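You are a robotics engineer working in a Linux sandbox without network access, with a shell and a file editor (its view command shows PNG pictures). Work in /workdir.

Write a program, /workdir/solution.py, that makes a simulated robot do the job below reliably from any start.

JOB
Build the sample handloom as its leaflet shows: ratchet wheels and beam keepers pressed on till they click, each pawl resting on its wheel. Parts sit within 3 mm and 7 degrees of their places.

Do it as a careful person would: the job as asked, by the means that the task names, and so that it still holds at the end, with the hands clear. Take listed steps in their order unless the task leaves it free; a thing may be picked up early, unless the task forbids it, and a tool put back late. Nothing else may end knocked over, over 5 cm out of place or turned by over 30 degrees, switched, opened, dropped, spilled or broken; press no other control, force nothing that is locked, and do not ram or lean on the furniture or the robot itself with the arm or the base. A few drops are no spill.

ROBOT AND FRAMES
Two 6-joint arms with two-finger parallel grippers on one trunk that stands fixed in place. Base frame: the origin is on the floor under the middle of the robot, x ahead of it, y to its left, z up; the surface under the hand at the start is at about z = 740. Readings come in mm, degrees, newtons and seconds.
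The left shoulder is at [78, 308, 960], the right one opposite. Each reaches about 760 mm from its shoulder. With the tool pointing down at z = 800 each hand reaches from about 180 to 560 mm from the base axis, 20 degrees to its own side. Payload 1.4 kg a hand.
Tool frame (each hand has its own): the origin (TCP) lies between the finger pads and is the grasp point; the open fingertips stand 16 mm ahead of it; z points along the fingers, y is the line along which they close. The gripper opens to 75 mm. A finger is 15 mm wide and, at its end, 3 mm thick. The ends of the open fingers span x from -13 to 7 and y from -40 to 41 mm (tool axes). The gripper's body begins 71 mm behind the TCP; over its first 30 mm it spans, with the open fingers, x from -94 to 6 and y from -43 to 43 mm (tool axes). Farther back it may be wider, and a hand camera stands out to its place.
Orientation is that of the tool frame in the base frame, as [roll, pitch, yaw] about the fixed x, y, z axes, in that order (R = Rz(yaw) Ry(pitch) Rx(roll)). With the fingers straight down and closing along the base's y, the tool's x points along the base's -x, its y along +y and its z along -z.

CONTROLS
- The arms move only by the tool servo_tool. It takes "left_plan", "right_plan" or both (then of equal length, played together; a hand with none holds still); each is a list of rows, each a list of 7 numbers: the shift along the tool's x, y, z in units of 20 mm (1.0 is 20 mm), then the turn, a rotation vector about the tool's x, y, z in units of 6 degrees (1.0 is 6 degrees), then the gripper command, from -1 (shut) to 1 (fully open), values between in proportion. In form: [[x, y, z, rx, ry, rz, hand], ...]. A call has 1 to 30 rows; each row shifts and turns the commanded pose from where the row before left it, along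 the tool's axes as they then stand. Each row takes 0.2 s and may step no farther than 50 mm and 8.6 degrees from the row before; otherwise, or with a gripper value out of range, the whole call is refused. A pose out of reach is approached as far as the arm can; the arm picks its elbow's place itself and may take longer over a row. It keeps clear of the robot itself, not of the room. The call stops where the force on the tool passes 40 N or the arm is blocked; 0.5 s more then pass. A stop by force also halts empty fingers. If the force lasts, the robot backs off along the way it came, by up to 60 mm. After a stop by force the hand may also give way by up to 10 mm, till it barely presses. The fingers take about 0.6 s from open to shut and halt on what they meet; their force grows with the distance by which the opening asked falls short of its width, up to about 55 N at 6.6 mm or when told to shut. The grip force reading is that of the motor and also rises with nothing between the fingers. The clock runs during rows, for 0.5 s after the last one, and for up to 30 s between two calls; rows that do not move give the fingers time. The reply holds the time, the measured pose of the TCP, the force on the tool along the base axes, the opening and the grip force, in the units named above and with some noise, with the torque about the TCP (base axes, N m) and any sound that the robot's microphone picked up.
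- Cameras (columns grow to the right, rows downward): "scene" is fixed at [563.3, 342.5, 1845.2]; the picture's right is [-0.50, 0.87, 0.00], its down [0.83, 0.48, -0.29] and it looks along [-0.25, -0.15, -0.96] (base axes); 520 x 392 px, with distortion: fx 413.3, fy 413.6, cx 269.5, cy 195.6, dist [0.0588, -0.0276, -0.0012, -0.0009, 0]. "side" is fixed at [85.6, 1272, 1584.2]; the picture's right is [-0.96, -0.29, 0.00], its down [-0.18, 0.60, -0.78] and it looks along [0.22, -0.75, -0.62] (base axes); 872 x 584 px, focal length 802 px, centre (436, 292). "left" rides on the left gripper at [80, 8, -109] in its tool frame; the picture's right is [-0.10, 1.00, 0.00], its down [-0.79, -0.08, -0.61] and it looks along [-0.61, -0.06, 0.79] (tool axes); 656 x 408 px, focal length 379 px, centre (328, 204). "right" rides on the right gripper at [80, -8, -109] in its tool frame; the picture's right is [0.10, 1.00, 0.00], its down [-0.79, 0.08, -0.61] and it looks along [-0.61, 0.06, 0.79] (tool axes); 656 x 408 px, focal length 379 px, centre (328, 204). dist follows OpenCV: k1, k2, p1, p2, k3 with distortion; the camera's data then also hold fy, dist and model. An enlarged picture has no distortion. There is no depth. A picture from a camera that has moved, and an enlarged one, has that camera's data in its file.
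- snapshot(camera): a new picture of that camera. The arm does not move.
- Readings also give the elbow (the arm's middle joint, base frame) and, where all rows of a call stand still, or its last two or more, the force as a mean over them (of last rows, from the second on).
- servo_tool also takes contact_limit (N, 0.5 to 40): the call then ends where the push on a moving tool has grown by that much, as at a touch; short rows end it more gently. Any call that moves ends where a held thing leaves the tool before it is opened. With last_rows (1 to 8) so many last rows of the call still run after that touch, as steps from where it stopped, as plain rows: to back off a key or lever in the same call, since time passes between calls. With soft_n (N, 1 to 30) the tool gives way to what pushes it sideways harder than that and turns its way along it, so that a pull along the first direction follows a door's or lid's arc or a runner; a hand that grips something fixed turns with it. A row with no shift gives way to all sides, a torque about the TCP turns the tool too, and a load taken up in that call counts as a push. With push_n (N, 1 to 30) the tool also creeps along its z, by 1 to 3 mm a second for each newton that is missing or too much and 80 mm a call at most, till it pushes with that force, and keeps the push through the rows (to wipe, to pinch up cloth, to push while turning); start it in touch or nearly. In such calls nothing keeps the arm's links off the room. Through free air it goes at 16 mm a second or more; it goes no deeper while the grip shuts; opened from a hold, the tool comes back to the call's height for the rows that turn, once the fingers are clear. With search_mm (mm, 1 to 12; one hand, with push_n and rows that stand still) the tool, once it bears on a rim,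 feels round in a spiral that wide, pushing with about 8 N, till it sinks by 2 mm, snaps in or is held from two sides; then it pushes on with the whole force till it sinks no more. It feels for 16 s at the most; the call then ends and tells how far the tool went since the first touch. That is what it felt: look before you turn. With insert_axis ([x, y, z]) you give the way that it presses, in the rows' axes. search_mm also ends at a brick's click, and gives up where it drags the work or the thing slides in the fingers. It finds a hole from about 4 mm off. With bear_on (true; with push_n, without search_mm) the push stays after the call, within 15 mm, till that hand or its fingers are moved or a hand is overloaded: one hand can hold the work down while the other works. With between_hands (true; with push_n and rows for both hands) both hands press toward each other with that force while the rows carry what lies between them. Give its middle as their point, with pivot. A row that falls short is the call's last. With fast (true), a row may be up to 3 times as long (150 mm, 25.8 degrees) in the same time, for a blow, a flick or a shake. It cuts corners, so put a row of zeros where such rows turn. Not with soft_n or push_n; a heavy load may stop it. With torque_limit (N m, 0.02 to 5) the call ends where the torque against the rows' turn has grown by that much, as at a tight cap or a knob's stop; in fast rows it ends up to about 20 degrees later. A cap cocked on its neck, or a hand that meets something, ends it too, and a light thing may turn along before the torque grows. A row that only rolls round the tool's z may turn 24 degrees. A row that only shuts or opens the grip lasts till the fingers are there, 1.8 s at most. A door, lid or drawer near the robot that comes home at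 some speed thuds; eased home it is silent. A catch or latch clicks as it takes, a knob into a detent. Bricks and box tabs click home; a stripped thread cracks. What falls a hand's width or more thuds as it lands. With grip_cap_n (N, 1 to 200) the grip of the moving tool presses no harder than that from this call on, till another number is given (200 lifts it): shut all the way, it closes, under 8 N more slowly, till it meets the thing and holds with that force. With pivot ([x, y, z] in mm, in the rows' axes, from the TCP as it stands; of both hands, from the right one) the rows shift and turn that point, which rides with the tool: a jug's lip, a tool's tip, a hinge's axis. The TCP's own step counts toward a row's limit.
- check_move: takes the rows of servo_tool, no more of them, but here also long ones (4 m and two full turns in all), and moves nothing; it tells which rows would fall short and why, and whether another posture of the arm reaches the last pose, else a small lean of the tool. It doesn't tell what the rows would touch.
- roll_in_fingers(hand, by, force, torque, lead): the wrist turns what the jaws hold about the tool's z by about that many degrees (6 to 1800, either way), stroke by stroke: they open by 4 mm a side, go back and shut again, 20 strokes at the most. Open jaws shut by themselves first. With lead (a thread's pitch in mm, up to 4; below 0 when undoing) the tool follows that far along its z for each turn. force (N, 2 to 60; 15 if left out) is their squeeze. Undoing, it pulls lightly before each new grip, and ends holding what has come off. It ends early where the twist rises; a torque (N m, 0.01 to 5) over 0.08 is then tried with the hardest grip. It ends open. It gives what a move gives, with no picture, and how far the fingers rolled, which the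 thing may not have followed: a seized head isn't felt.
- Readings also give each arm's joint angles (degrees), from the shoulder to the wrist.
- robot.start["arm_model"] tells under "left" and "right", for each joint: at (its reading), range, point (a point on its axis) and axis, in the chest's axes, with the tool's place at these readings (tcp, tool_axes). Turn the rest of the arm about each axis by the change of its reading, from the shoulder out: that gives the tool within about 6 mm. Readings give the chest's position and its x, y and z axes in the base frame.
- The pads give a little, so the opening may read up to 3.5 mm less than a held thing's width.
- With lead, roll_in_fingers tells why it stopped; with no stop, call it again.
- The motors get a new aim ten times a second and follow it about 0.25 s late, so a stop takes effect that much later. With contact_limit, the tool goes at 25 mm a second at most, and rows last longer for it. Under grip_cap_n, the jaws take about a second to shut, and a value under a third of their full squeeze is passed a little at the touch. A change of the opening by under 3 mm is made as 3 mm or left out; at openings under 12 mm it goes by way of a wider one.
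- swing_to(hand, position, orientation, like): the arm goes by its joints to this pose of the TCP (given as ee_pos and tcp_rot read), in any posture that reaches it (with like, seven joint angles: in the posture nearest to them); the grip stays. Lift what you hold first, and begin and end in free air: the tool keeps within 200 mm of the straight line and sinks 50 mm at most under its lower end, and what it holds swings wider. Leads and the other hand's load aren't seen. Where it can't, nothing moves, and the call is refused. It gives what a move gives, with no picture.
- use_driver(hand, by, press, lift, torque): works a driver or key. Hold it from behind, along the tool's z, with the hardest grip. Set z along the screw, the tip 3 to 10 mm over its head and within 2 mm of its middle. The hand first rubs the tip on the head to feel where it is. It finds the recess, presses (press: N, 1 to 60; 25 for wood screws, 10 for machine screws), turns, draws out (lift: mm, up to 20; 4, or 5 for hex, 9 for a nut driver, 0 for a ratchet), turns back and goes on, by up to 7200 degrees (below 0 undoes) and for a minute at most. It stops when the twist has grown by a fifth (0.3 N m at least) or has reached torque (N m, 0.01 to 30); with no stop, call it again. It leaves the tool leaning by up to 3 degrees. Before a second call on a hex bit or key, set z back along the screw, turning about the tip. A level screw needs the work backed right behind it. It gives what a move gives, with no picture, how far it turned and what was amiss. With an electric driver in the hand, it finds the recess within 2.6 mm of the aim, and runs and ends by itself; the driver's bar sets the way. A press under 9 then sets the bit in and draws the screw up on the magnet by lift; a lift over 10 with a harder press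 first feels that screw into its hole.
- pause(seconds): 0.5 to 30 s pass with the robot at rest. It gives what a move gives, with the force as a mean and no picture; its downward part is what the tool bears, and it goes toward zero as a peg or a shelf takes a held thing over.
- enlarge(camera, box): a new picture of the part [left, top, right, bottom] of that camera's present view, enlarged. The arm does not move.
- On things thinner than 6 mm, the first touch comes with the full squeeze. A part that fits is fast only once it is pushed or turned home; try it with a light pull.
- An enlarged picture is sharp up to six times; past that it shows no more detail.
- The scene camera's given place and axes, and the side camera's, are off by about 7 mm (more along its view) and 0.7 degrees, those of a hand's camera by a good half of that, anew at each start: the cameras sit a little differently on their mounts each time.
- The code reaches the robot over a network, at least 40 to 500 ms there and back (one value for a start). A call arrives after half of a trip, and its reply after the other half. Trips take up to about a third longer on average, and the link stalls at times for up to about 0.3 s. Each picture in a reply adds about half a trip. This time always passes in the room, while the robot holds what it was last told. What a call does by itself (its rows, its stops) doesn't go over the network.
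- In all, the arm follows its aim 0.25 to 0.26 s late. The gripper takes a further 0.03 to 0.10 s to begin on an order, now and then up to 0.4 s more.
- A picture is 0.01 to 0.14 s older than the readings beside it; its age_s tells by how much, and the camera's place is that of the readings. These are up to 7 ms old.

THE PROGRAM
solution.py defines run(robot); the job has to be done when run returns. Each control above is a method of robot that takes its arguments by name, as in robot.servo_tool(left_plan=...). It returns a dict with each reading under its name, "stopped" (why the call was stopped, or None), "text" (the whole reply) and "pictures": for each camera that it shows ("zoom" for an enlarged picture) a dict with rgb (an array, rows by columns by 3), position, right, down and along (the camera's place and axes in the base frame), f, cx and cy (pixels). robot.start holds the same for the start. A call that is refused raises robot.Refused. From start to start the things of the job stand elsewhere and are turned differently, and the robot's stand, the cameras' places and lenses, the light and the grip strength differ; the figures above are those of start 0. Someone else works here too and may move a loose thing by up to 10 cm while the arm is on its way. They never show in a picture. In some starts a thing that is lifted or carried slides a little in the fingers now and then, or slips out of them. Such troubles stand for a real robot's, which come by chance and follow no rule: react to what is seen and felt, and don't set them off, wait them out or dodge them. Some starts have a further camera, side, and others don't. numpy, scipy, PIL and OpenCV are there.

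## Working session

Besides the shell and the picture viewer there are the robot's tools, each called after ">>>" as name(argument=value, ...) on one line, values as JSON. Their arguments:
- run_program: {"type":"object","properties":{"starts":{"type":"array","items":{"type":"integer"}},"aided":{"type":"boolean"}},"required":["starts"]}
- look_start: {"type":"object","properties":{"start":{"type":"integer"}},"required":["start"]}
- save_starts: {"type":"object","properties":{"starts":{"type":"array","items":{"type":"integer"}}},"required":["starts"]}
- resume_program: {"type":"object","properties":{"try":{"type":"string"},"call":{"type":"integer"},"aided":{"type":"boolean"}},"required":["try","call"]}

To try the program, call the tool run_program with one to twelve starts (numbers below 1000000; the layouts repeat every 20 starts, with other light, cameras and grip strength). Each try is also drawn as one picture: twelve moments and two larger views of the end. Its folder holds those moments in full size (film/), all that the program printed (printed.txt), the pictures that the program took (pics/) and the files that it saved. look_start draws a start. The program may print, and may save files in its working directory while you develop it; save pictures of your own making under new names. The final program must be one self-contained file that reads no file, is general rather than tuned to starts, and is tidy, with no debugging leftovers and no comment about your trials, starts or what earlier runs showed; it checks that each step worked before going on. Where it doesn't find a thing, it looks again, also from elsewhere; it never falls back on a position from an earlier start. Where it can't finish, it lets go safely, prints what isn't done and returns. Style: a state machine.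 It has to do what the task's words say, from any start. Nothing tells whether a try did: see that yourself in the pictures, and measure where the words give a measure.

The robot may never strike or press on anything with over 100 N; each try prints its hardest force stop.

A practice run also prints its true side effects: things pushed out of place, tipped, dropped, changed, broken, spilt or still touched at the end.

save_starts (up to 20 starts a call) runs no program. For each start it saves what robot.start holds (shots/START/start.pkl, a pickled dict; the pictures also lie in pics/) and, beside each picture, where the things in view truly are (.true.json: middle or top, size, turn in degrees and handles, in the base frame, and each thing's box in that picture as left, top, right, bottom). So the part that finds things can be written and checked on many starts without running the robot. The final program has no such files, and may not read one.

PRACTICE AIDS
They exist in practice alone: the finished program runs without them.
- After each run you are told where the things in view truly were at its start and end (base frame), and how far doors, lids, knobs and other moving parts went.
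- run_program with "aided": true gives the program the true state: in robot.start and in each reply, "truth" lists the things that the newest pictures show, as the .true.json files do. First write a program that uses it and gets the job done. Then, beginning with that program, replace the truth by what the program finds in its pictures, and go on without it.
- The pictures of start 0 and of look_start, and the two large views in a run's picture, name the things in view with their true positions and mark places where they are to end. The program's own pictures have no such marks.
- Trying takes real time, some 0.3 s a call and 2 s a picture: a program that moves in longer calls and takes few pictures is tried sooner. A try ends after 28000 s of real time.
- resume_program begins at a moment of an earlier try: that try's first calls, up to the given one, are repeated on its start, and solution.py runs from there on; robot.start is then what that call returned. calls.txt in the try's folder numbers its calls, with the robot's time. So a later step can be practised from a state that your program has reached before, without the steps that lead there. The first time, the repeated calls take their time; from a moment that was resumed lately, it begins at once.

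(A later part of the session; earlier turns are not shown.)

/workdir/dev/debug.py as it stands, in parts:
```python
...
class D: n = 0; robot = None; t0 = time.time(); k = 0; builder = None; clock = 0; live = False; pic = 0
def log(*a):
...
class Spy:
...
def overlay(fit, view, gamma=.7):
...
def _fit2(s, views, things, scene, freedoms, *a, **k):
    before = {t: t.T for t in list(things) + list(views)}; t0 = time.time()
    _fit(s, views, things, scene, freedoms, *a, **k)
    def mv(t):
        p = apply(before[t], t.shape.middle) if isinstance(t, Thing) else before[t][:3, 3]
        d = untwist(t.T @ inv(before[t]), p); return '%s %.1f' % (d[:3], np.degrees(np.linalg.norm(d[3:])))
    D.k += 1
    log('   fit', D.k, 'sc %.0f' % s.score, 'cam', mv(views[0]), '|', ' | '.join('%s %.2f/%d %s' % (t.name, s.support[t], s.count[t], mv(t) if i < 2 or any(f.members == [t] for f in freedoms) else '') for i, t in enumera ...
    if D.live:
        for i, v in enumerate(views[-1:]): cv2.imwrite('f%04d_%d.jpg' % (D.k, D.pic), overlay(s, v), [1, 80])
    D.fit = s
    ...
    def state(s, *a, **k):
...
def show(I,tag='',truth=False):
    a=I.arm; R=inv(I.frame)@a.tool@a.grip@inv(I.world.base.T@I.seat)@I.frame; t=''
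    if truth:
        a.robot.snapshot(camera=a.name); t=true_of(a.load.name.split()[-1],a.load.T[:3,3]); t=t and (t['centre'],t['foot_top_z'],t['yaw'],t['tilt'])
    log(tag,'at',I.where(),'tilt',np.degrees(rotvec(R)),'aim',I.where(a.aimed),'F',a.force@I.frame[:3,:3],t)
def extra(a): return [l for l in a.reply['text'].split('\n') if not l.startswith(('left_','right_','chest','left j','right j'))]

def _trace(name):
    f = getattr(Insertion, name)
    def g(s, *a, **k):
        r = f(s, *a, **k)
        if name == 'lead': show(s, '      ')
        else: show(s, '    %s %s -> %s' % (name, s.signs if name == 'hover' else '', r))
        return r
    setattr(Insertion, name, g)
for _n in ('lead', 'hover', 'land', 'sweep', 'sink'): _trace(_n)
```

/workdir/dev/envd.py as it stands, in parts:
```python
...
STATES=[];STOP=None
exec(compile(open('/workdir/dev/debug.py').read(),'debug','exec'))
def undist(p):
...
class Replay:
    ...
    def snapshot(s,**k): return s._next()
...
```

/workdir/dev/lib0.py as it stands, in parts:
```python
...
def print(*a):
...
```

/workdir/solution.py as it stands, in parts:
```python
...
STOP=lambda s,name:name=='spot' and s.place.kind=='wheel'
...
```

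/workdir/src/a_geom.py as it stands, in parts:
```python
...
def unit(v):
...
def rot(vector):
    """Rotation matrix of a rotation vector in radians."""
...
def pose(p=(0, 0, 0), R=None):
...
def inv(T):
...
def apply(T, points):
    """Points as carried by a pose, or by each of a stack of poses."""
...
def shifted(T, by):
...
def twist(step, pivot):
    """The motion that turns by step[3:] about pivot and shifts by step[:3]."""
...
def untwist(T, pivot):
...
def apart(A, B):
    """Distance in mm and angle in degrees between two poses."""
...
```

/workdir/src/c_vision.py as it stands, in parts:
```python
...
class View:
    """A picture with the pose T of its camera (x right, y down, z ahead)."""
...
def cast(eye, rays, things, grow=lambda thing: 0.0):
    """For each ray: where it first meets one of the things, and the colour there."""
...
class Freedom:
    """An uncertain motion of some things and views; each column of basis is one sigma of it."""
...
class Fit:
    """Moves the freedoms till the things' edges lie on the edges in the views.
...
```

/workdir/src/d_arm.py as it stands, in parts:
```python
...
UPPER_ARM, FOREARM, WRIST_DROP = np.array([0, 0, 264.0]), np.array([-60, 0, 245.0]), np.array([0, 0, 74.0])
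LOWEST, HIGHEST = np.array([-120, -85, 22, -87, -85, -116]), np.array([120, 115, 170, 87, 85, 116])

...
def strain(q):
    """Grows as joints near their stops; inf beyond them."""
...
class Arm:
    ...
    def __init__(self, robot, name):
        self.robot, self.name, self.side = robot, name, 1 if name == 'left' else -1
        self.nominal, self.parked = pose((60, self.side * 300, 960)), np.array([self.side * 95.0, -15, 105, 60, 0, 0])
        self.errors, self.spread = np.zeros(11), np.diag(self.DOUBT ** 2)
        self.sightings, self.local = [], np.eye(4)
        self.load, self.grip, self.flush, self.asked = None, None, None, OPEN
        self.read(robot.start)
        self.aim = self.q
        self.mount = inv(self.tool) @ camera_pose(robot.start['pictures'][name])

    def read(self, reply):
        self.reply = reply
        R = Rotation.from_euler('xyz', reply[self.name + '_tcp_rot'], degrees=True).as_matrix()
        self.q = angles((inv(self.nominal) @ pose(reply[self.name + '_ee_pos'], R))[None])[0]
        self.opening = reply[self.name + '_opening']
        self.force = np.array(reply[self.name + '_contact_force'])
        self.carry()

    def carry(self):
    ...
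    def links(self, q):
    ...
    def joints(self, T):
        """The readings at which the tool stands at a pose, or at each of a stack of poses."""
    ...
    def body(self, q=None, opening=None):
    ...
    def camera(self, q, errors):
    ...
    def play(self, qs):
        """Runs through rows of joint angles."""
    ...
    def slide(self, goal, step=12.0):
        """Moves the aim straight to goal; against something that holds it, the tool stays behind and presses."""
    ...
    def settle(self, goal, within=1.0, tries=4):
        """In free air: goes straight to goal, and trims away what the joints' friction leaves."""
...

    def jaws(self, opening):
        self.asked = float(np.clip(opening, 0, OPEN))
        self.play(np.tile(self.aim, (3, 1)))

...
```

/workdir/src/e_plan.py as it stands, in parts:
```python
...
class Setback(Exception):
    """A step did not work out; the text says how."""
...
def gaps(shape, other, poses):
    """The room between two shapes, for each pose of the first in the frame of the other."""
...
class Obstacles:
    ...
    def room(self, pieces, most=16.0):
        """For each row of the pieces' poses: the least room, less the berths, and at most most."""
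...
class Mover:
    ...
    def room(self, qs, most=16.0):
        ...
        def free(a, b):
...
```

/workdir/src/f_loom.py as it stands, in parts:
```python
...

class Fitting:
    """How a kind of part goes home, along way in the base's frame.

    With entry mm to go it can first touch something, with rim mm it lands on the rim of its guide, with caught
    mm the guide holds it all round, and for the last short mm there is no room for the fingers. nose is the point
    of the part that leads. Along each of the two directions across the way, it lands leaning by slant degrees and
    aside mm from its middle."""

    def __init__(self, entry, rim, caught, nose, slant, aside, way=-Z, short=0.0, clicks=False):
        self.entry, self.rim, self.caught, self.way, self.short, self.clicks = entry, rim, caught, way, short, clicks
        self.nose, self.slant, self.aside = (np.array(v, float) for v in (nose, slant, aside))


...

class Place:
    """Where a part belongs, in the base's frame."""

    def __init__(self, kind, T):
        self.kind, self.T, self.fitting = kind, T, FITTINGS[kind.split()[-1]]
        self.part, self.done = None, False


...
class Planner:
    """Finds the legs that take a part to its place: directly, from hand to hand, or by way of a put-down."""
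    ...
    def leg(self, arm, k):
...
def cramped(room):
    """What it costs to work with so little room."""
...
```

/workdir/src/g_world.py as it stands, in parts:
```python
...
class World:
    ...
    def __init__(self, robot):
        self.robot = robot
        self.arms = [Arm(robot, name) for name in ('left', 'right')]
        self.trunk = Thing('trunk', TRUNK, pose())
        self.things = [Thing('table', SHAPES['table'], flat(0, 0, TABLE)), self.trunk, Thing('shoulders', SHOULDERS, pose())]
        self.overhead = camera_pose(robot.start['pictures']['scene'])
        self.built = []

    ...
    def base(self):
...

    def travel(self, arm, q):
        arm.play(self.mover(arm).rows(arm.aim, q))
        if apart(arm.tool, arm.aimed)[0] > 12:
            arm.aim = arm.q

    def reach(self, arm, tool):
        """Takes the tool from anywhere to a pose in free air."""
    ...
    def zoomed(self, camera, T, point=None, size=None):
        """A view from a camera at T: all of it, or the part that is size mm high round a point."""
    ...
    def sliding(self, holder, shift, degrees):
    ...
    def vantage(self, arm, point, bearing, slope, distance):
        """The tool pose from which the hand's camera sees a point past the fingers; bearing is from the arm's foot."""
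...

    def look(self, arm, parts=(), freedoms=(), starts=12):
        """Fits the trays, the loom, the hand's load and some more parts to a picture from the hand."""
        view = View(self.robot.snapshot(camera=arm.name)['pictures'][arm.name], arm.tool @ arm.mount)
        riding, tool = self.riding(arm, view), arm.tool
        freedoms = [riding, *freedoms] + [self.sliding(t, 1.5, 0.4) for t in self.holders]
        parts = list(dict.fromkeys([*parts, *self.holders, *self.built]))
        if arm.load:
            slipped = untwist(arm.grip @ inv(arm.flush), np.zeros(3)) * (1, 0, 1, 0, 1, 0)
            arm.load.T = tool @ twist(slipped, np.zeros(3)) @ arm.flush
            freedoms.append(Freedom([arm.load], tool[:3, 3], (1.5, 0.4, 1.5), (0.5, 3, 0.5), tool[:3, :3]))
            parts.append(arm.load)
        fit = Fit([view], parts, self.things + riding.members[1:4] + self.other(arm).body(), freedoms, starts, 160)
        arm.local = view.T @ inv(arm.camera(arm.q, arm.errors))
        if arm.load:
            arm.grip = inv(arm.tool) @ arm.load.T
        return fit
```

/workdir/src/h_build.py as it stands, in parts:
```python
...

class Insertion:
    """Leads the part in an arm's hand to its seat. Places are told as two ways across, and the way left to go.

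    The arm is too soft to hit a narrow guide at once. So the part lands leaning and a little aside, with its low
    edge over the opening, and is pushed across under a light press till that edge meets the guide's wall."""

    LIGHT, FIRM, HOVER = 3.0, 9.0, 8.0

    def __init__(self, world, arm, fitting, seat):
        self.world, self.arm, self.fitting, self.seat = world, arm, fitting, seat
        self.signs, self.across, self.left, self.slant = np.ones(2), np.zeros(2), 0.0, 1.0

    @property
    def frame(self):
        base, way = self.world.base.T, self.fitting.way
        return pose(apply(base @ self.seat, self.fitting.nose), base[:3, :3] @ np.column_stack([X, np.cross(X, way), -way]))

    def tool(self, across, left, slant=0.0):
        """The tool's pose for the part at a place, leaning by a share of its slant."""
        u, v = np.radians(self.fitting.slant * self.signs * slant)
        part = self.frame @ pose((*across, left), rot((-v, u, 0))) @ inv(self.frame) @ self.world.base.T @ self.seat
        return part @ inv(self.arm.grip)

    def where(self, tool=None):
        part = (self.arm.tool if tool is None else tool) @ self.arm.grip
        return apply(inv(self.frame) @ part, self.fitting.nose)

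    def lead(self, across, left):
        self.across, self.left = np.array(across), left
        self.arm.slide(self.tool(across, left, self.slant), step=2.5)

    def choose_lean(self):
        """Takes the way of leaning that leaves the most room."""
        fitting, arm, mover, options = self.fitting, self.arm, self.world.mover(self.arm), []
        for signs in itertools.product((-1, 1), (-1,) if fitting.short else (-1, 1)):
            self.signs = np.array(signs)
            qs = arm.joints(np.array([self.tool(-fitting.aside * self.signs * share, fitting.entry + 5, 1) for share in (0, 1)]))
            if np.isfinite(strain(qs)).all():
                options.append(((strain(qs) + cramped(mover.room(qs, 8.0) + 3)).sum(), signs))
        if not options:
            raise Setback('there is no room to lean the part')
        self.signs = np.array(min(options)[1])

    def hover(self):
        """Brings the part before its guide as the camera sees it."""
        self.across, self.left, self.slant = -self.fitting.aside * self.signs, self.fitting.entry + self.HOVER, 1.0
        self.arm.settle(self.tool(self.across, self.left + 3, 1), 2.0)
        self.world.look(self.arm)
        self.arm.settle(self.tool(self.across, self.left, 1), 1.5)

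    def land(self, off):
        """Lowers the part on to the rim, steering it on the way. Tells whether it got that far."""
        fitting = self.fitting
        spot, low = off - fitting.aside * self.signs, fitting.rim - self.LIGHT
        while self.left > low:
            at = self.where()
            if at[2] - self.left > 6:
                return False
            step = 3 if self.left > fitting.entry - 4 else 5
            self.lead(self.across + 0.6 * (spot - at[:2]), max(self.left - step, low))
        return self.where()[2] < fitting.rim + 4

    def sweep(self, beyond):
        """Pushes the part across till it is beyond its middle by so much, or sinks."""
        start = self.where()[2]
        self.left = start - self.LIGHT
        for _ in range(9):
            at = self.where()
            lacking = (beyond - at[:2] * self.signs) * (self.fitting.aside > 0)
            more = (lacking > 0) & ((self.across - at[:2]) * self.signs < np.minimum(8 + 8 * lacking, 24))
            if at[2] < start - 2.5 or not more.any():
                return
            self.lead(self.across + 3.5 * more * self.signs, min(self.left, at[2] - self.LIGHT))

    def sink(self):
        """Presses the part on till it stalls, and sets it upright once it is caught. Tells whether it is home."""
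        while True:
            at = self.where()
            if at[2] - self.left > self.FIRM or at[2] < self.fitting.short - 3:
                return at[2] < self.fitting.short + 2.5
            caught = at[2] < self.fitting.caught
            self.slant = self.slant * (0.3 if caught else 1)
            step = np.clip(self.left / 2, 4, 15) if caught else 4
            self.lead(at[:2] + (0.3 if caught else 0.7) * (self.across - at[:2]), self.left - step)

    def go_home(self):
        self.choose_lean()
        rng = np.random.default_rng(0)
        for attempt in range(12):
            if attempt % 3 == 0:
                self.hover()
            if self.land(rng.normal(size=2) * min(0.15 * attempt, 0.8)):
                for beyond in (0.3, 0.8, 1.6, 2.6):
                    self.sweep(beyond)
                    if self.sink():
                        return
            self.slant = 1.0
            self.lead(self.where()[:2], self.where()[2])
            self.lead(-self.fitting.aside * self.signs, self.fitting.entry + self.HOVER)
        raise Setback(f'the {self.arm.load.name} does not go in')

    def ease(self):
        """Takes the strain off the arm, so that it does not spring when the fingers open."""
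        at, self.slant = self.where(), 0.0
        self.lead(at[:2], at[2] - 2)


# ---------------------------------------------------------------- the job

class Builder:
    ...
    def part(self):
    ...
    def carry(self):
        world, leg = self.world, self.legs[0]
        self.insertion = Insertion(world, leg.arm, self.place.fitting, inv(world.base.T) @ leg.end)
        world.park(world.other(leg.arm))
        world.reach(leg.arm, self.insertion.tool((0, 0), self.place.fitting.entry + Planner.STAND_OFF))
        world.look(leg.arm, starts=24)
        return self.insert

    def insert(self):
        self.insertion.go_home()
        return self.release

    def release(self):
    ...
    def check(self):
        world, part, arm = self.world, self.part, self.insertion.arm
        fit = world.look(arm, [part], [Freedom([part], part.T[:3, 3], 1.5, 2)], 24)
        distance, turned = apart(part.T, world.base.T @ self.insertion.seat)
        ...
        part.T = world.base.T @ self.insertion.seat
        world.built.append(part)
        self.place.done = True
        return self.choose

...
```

View /workdir/v/a.png

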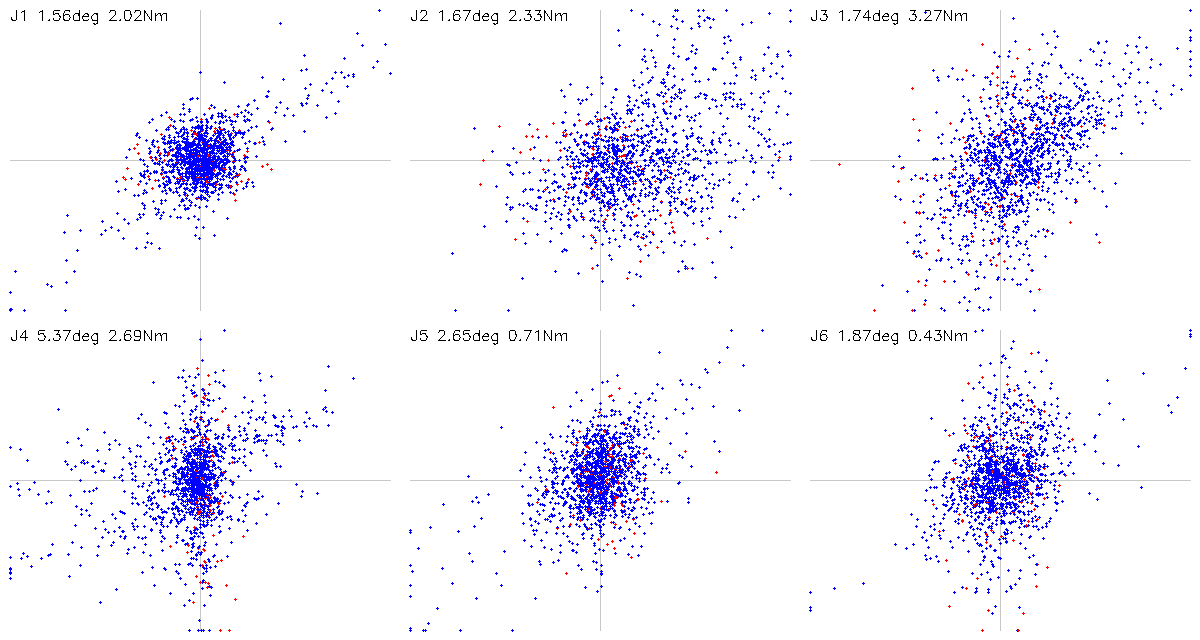

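```bash
cd /workdir && cp -r src src_old3 && python3 - <<'E'
import re
def sub(f,a,b,n=1):
    s=open(f).read(); assert s.count(a)>=1,(f,a); open(f,'w').write(s.replace(a,b) if n==0 else s.replace(a,b,n))
# ---- arm
sub('src/d_arm.py',"LOWEST, HIGHEST =","STIFFNESS = np.array([80, 80, 80, 12, 10, 10]) * 1000.0\nLOWEST, HIGHEST =")
sub('src/d_arm.py',"""    def jaws(self, opening):""","""    def bear(self, tool, point, force):
        \"\"\"Sets the aim so far off the pose tool that the soft joints push with a force at a point.\"\"\"
        q = self.joints(tool)
        if not np.isfinite(q).all():
            raise Setback('the way is out of reach')
        tools = self.links(np.vstack([q, q + np.eye(6)]))[3]
        moved = apply(tools, apply(inv(tool), [point]))[:, 0]
        goal = np.clip(q + np.degrees(np.degrees(moved[1:] - point) @ force / STIFFNESS), LOWEST, HIGHEST)
        distance, turned = apart(self.aimed, self.links(goal)[3, 0])
        self.play(np.linspace(self.aim, goal, 2 + int(max(distance / 4, turned / 2)))[1:])

    def jaws(self, opening):""")
sub('src/d_arm.py',"""        self.force = np.array(reply[self.name + '_contact_force'])
""","""        self.force = np.array(reply[self.name + '_contact_force'])
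        self.clicked = self.clicked or 'click' in reply.get('text', '')
""")
sub('src/d_arm.py',"""        self.read(robot.start)
""","""        self.clicked = self.watching = False
        self.read(robot.start)
""")
# ---- fittings
s=open('src/f_loom.py').read(); a=s.index('class Fitting'); b=s.index('class Place')
s=s[:a]+'''U, V = 0, 1


class Fitting:
    """How a kind of part goes home, along way in the base's frame. U and V are the two directions across that way.

    The part leads with a point nose mm ahead of its origin. rims tells with how many mm to go it can land on
    something, and in which directions it is then to be swept. In each direction it comes leaning by slant degrees
    and aside mm from its middle. For the last short mm there is no room for the fingers."""

    def __init__(self, nose, rims, slant, aside, way=-Z, short=0.0, clicks=False):
        self.nose, self.rims, self.way, self.short, self.clicks = nose, rims, way, short, clicks
        self.slant, self.aside, self.entry = np.array(slant, float), np.array(aside, float), max(rims) + 2
        self.levels = np.array([max((left for left, axes in rims.items() if axis in axes), default=0) for axis in (U, V)])


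FITTINGS = {
    'side': Fitting(0, {14: (V, U)}, (1, 6), (2.5, 3)),
    'post': Fitting(0, {14: (V, U)}, (5, 5), (2.5, 2.5)),
    'rail': Fitting(-18, {36: (V,), 18: (U,)}, (6, 0), (2.5, 0)),
    'beam': Fitting(0, {41: (V,), 30: (U,)}, (0, 0), (0, 0)),
    'wheel': Fitting(7, {17: (V, U)}, (0, -10), (0, 2), Y, 7, True),
    'keeper': Fitting(17, {17: (U,)}, (6, 0), (2.5, 0), clicks=True),
    'pawl': Fitting(5, {16: (V, U)}, (0, -10), (0, 2), Y, 7),
    'heddle': Fitting(0, {75.5: (U, V)}, (6, 2), (2.5, 2)),
    'shuttle': Fitting(5, {8: (U,)}, (5, 0), (2.5, 0)),
}


'''+s[b:]
open('src/f_loom.py','w').write(s)
# ---- world
sub('src/g_world.py',"self.built = []","self.built = {}")
sub('src/g_world.py',"""    def travel(self, arm, q):
""","""    def travel(self, arm, q):
        arm.watching = False
""")
s=open('src/g_world.py').read(); a=s.index('    def look(')
s=s[:a]+'''    def watch(self, arm, point, things):
        """Brings a free hand to where its camera shows some things round a point, from another side than the other's."""
        arm.local, other, options = np.eye(4), self.other(arm), []
        stands = itertools.product(range(-60, 61, 20), (12, 25, 38, 52), (320, 400, 480, 560, 640))
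        qs = arm.joints(np.array([self.vantage(arm, point, *stand) for stand in stands]))
        qs = qs[strain(qs) < 2]
        qs = qs[self.mover(arm).room(qs, 24.0) > 23] if len(qs) else qs
        points = [apply(t.T, t.shape.points) for t in things]
        points = [p[np.argsort(np.linalg.norm(p - point, axis=1))[:360:8]] for p in points]
        screens, sight = self.things + other.body(), unit(point - (other.tool @ other.mount)[:3, 3])
        for q in qs:
            eye = (arm.links(q)[3, 0] @ arm.mount)[:3, 3]
            seen = [(cast(eye, p - eye, screens, lambda t: t.shape.fringe)[0] > 0.997).mean() + 0.02 for p in points]
            across = np.linalg.norm(np.cross(unit(point - eye), sight))
            options.append((seen[0] * np.mean(seen[1:]) * across / (1 + strain(q) + np.abs(q - arm.aim).max() / 200), q))
        if options:
            self.travel(arm, max(options, key=lambda option: option[0])[1])
            arm.watching = True

    def look(self, arm, parts=(), freedoms=(), starts=12, close=None):
        """Fits the trays, the loom, the hand's load and some more parts to a picture from the hand.

        The part close is also looked at from above, and by the other hand if that is watching."""
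        views = [View(self.robot.snapshot(camera=arm.name)['pictures'][arm.name], arm.tool @ arm.mount)]
        riding, tool, other = self.riding(arm, views[0]), arm.tool, self.other(arm)
        freedoms = [riding, *freedoms] + [self.sliding(t, 1.5, 0.4) for t in self.holders]
        parts = list(dict.fromkeys([*parts, *self.holders, *self.built]))
        if close:
            field = apply(close.T, close.shape.middle), close.shape.reach + 170
            views.append(self.zoomed('scene', self.overhead, *field))
            if other.watching:
                views.append(self.zoomed(other.name, other.tool @ other.mount, *field))
                freedoms.append(self.riding(other, views[-1]))
        if arm.load:
            slipped = untwist(arm.grip @ inv(arm.flush), np.zeros(3)) * (1, 0, 1, 0, 1, 0)
            arm.load.T = tool @ twist(slipped, np.zeros(3)) @ arm.flush
            freedoms.append(Freedom([arm.load], tool[:3, 3], (1.5, 0.4, 1.5), (0.5, 3, 0.5), tool[:3, :3]))
            parts.append(arm.load)
        fit = Fit(views, parts, self.things + riding.members[1:4] + arm.body()[3:] + other.body(), freedoms, starts, 160)
        for seeing, view in zip((arm, other), views[::2]):
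            seeing.local = view.T @ inv(seeing.camera(seeing.q, seeing.errors))
        if arm.load:
            arm.grip = inv(arm.tool) @ arm.load.T
        return fit
'''
open('src/g_world.py','w').write(s)
# ---- insertion
s=open('src/h_build.py').read(); a=s.index('class Insertion'); b=s.index('# ---------------------------------------------------------------- the job')
s=s[:a]+'''class Insertion:
    """Leads the part in an arm's hand to its seat. Places are told as U, V and the way left to go.

    The arm is too soft to hit a narrow guide at once. So the part lands leaning and a little aside, with its low
    edge over the opening, and is swept across under a light press till that edge meets the guide's wall."""

    LIGHT, FIRM, SWEEPS, HOVER, ATTEMPTS = 2.0, 8.0, (4.0, 6.5), 8.0, 10

    def __init__(self, world, arm, fitting, seat):
        self.world, self.arm, self.fitting, self.seat, self.part = world, arm, fitting, seat, arm.load
        self.nose = fitting.nose * fitting.way @ seat[:3, :3]
        self.guides = [t for t, T in world.built.items() if gaps(self.part.shape, t.shape, (inv(T) @ seat)[None])[0] < 1.5]
        self.signs, self.leaning, self.trim, self.shift = np.ones(2), np.zeros(2, bool), np.zeros(2), np.zeros(3)

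    @property
    def seated(self):
        return shifted(self.world.base.T @ self.seat, self.shift)

    @property
    def frame(self):
        way = self.fitting.way
        return pose(apply(self.seated, self.nose), self.world.base.T[:3, :3] @ np.column_stack([X, np.cross(X, way), -way]))

    @property
    def spot(self):
        return -self.fitting.aside * self.signs * self.leaning

    def tool(self, across, left):
        """The tool's pose for the part at a place, with its present lean."""
        u, v = np.radians(self.fitting.slant * self.signs * self.leaning)
        return self.frame @ pose((*across, left), rot((-v, u, 0))) @ inv(self.frame) @ self.seated @ inv(self.arm.grip)

    def where(self, tool=None):
        return apply(inv(self.frame) @ (self.arm.tool if tool is None else tool) @ self.arm.grip, self.nose)

    def lead(self, across, left):
        self.arm.slide(self.tool(across, left), step=2.5)

    def bear(self, press, push=(0, 0), across=None):
        """Presses the part along its way and pushes it across, in newtons."""
        at = self.where()
        across = at[:2] if across is None else across
        self.arm.bear(self.tool(across, at[2]), apply(self.frame, (*across, at[2])), self.frame[:3, :3] @ (*push, -press))

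    def leans(self):
        """The ways of leaning the part, the roomiest first."""
        fitting, mover, options = self.fitting, self.world.mover(self.arm), []
        self.leaning = np.ones(2, bool)
        for signs in itertools.product(*[(-1, 1) if slant > 0 else (-1,) for slant in fitting.slant]):
            self.signs = np.array(signs)
            qs = self.arm.joints(np.array([self.tool(self.spot * share, fitting.entry + 5) for share in (0, 1)]))
            if np.isfinite(strain(qs)).all():
                options.append(((strain(qs) + cramped(mover.room(qs, 8.0) + 3)).sum(), signs))
        if not options:
            raise Setback('there is no room to lean the part')
        return [np.array(signs) for cost, signs in sorted(options) if cost <= min(options)[0] + 3]

    def measure(self):
        """Looks how the part and its guides stand to each other."""
        world, mouth = self.world, apply(self.frame, (0, 0, self.fitting.entry))
        for guide in self.guides:
            guide.T = world.base.T @ world.built[guide]
        plays = [Freedom([t], t.T[:3, 3], (0.5, 0.5, 0.3), 0.5) for t in self.guides]
        if world.look(self.arm, freedoms=plays, starts=24, close=self.part).support[self.part] < 0.35:
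            raise Setback(f'the {self.part.name} is not in the fingers as it was')
        shifts = [apply(t.T @ inv(world.base.T @ world.built[t]), mouth) - mouth for t in self.guides]
        self.shift = np.mean(shifts or [np.zeros(3)], 0)

    def hover(self):
        """Brings the part before its guide as the cameras see it."""
        self.leaning, left = np.ones(2, bool), self.fitting.entry + self.HOVER
        self.arm.settle(self.tool(self.spot, left + 3), 2.0)
        self.measure()
        self.arm.settle(self.tool(self.spot, left), 1.5)
        self.trim = np.zeros(2)

    def descend(self, swept):
        """Moves the part along its way till it stalls, steering it while it is free. Tells how far it has to go."""
        fitting, left = self.fitting, self.where()[2]
        if swept:
            self.bear(self.FIRM)
            if self.where()[2] > left - 1.5:
                return self.where()[2]
            left, self.trim = self.where()[2], np.zeros(2)
        while True:
            at = self.where()
            self.leaning &= at[2] > fitting.levels - 3
            if at[2] < fitting.short + (1 if fitting.short else -3):
                return at[2]
            if at[2] - left > 4:
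                if self.leaning[fitting.slant != 0].any() and at[2] < fitting.levels[fitting.slant != 0].max() + 6:
                    return at[2]
                self.bear(self.FIRM)
                if self.where()[2] > at[2] - 2.5:
                    return self.where()[2]
                left = self.where()[2]
            elif at[2] - left < 2.5:
                self.trim = np.clip(self.trim + 0.6 * (self.spot - at[:2]), -3, 3)
            near = min(abs(left - rim) for rim in [*fitting.rims, fitting.short])
            left -= np.clip(near / 2, 3, 12)
            self.lead(self.spot + self.trim, left)

    def sweep(self, axis, sign, strength):
        """Pushes the part across, ever harder, till it sinks or has plainly gone too far."""
        start, way = self.where(), np.eye(2)[axis]
        for push in np.linspace(1.5, strength, 3):
            self.bear(self.LIGHT, push * sign * way, np.where(way, self.where()[:2], start[:2]))
            at = self.where()
            if at[2] < start[2] - 2.5 or at[axis] * sign > 7:
                break

    def attempt(self):
        """Lands the part and sweeps it over each rim that stops it. Tells whether it got home."""
        fitting = self.fitting
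        queues = {rim: [(axes[k:], sign, strength) for strength in self.SWEEPS for k, axis in enumerate(axes)
                        for sign in ((1,) if fitting.slant[axis] else (1, -1))] for rim, axes in fitting.rims.items()}
        self.hover()
        left = self.descend(False)
        while left > fitting.short + (5 if fitting.clicks and not fitting.short else 2.5):
            rim = min(queues, key=lambda level: abs(level - left))
            if not queues[rim] or left > rim + 8:
                return False
            axes, sign, strength = queues[rim].pop(0)
            self.leaning[list(axes)] = left > rim - 3
            self.sweep(axes[0], sign * self.signs[axes[0]], strength)
            self.leaning[axes[0]] = False
            left = self.descend(True)
        return True

    def back_off(self):
        self.bear(0)
        self.lead(self.where()[:2], self.fitting.entry + self.HOVER)

    def go_home(self):
        for signs in itertools.islice(itertools.cycle(self.leans()), self.ATTEMPTS):
            self.signs = signs
            if self.attempt():
                return
            self.back_off()
        raise Setback(f'the {self.part.name} does not go in')

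    def snap(self):
        """Presses ever harder till the part clicks."""
        for press in (12, 17, 22, 28, 34):
            if not self.arm.clicked:
                self.bear(press)

    def ease(self):
        """Takes the strain off the arm, so that it does not spring when the fingers open."""
        self.leaning[:] = False
        self.bear(0 if self.fitting.short else 1)


'''+s[b:]
s=s.replace('''        world.reach(leg.arm, self.insertion.tool((0, 0), self.place.fitting.entry + Planner.STAND_OFF))
        world.look(leg.arm, starts=24)
''','''        world.reach(leg.arm, self.insertion.tool((0, 0), self.place.fitting.entry + Planner.STAND_OFF))
        world.look(leg.arm, starts=24)
        mouth = apply(self.insertion.frame, (0, 0, self.place.fitting.entry))
        world.watch(world.other(leg.arm), mouth, [self.part, *(self.insertion.guides or [world.base])])
''')
s=s.replace('''        self.insertion.go_home()
        return self.release
''','''        insertion = self.insertion
        insertion.arm.clicked = False
        insertion.go_home()
        if insertion.fitting.clicks and not insertion.fitting.short:
            insertion.snap()
        return self.release
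''')
s=s.replace('''1.5, 2)], 24)''','''1.5, 2)], 24, close=part)''').replace("world.built.append(part)","world.built[part] = self.insertion.seat")
open('src/h_build.py','w').write(s)
# ---- debug
s=open('dev/debug.py').read()
s=s[:s.index('def _trace')]+'''def _trace(name):
    f = getattr(Insertion, name)
    def g(s, *a, **k):
        r = f(s, *a, **k)
        if name == 'lead': show(s, '      L')
        elif name == 'bear': show(s, '      B%.0f%s' % (a[0], np.array(a[1]) if len(a) > 1 else ''))
        elif name == 'measure': show(s, '    measure shift %s' % s.shift)
        elif name == 'hover': show(s, '    hover %s' % s.signs)
        elif name == 'attempt': log('    ATTEMPT', s.part.name, r)
        return r
    setattr(Insertion, name, g)
for _n in ('lead', 'bear', 'hover', 'measure', 'attempt'): _trace(_n)
'''
s=s.replace("for i, v in enumerate(views[-1:]): cv2.imwrite('f%04d_%d.jpg' % (D.k, D.pic), overlay(s, v), [1, 80])","for i, v in enumerate(views[::-1][:3 if len(views) < 4 and D.n > 33 else 1]): cv2.imwrite('f%04d_%d.jpg' % (D.k, D.pic - i), overlay(s, v), [1, 80])")
s=s.replace("inv(I.world.base.T@I.seat)@I.frame","inv(I.seated)@I.frame")
s=s.replace("'aim',I.where(a.aimed),","")
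open('dev/debug.py','w').write(s)
E
cat > dev/ins.sh <<'E'
#!/bin/bash
dev/lg.sh $1 $2 $3 170 | grep -E " at \[|== insert|TEXT|STOP|SETB|ATTEMPT|placed" | sed 's/  */ /g; s/\[ /[/g; s/ \]/]/g; s/\.\([] ]\)/\1/g; s/ at / /; s/ tilt / t/; s/F \[/F[/'
E
python3 dev/mk.py "stop=name=='insert' and s.place.kind=='wheel'"
cat > dev/t.py <<'E'
exec(open('dev/envd.py').read())
b=state('017_start3',353); w=b.world
w.built={t:inv(w.base.T)@t.T for t in w.built}
for a in w.arms: a.clicked=a.watching=False
arm=b.legs[0].arm; I=Insertion(w,arm,FITTINGS['rail'],inv(w.base.T)@b.legs[0].end); print([g.name for g in I.guides],I.where(),I.leans())
w.travel=lambda a,q:print('travel',q,(a.links(q)[3,0]@a.mount)[:3,3])
t0=time.time(); w.watch(w.other(arm),apply(I.frame,(0,0,38)),[I.part,*I.guides]); print(time.time()-t0)
arm.play=lambda qs:print(len(qs),qs[-1]-arm.q,I.where(arm.links(qs[-1])[3,0])-I.where())
I.leaning[:]=False
for p,u in((2,(0,0)),(8,(0,0)),(2,(4,0)),(2,(0,4)),(30,(0,0))): I.bear(p,u)
E
python3 dev/t.py
```

```text
1866 lines
['plain side', 'pinned side'] [-2.3 -3.1 49.2] [array([-1, -1]), array([ 1, -1])]
travel [15.  28.9 82.1 46.4 55.1 72.3] [ 499.3 -211.3  947.8]
0.07973313331604004
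3 [-1.9  1.4 -0.4  0.5  3.7  1. ] [-2.5 -0.9 -5.4]
      B2[0 0] at [-2.3 -3.1 49.2] tilt [-4.2  0.5  0.9] F [-1.   0.5 -0.4] 
8 [-1.9  3.   0.6 -0.   2.1  1. ] [-10.6  -3.6 -21.3]
      B8[0 0] at [-2.3 -3.1 49.2] tilt [-4.2  0.5  0.9] F [-1.   0.5 -0.4] 
6 [-1.7  1.1 -1.2 -4.3  5.  -0. ] [25.6 -3.5  1. ]
      B2[4 0] at [-2.3 -3.1 49.2] tilt [-4.2  0.5  0.9] F [-1.   0.5 -0.4] 
6 [-0.8  1.5 -0.1  2.1  7.7  0.9] [-5.4 22.2 -3.1]
      B2[0 4] at [-2.3 -3.1 49.2] tilt [-4.2  0.5  0.9] F [-1.   0.5 -0.4] 
24 [-1.9  9.1  4.2 -1.8 -3.6  1. ] [-45.3 -11.9 -75.3]
      B30[0 0] at [-2.3 -3.1 49.2] tilt [-4.2  0.5  0.9] F [-1.   0.5 -0.4] 
```

```bash
cd /workdir && python3 - <<'E'
def sub(f,a,b,n=1):
    s=open(f).read(); assert s.count(a)>=1,(f,a); open(f,'w').write(s.replace(a,b) if n==0 else s.replace(a,b,n))
s=open('src/d_arm.py').read(); a=s.index('    def bear('); b=s.index('    def jaws')
s=s[:a]+'''    def levers(self, point):
        """How a point that rides with the tool moves, in mm for a radian of each joint."""
        tools = self.links(self.q + np.eye(6))[3]
        return np.degrees(apply(tools, apply(inv(self.tool), [point]))[:, 0] - point)

    def stiffness(self, point, way):
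        """Newtons for each mm that the aim lies beyond a point that is held fast."""
        levers = self.levers(point)
        return way @ np.linalg.solve(levers.T / STIFFNESS @ levers, way)

    def bear(self, tool, point, force):
        """Sets the aim so far off the pose tool that the soft joints push with a force at a point."""
        goal = np.clip(self.joints(tool) + np.degrees(self.levers(point) @ force / STIFFNESS), LOWEST, HIGHEST)
        if not np.isfinite(goal).all():
            raise Setback('the way is out of reach')
        distance, turned = apart(self.aimed, self.links(goal)[3, 0])
        self.play(np.linspace(self.aim, goal, 2 + int(max(distance / 4, turned / 2)))[1:])

'''+s[b:]
open('src/d_arm.py','w').write(s)
s=open('src/h_build.py').read(); a=s.index('    def descend('); b=s.index('    def sweep')
s=s[:a]+'''    def descend(self, swept):
        """Moves the part along its way till it stalls, steering it while it is free. Tells how far it has to go."""
        fitting, at = self.fitting, self.where()
        start = left = at[2]
        stiffness = self.arm.stiffness(apply(self.frame, at), self.frame[:3, 2])
        while at[2] > fitting.short + (1 if fitting.short else -3):
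            self.leaning &= at[2] > fitting.levels - 3
            firm = at[2] < min(fitting.rims) - 3 or (swept and at[2] > start - 4)
            lag, most = at[2] - left, 2.5 + (self.FIRM if firm else self.LIGHT) / stiffness
            if lag > max(most - 1.5, 3.5):
                break
            if lag > 3.5:
                left = at[2] - most
            else:
                left -= np.clip(min(abs(left - level) for level in (*fitting.rims, fitting.short)) / 2, 3, 12)
            if swept and at[2] > start - 2.5:
                self.lead(at[:2], min(left, at[2] - 4.5))
                left = min(left, at[2] - 4.5)
            else:
                self.trim = np.clip(self.trim + 0.6 * (lag < 2.5) * (self.spot - at[:2]), -3, 3)
                self.lead(self.spot + self.trim, left)
            at = self.where()
        return at[2]

'''+s[b:]
s=s.replace('''                self.lead(at[:2], min(left, at[2] - 4.5))
                left = min(left, at[2] - 4.5)
''','''                left, self.trim = min(left, at[2] - 4.5), at[:2] * ~self.leaning
                self.lead(at[:2], left)
''')
open('src/h_build.py','w').write(s)
E
python3 dev/mk.py "stop=name=='insert' and s.place.kind=='wheel'"; python3 dev/t.py | head -3
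```

```text
1871 lines
['plain side', 'pinned side'] [-2.3 -3.1 49.2] [array([-1, -1]), array([ 1, -1])]
travel [15.  28.9 82.1 46.4 55.1 72.3] [ 499.3 -211.3  947.8]
0.11171460151672363
```

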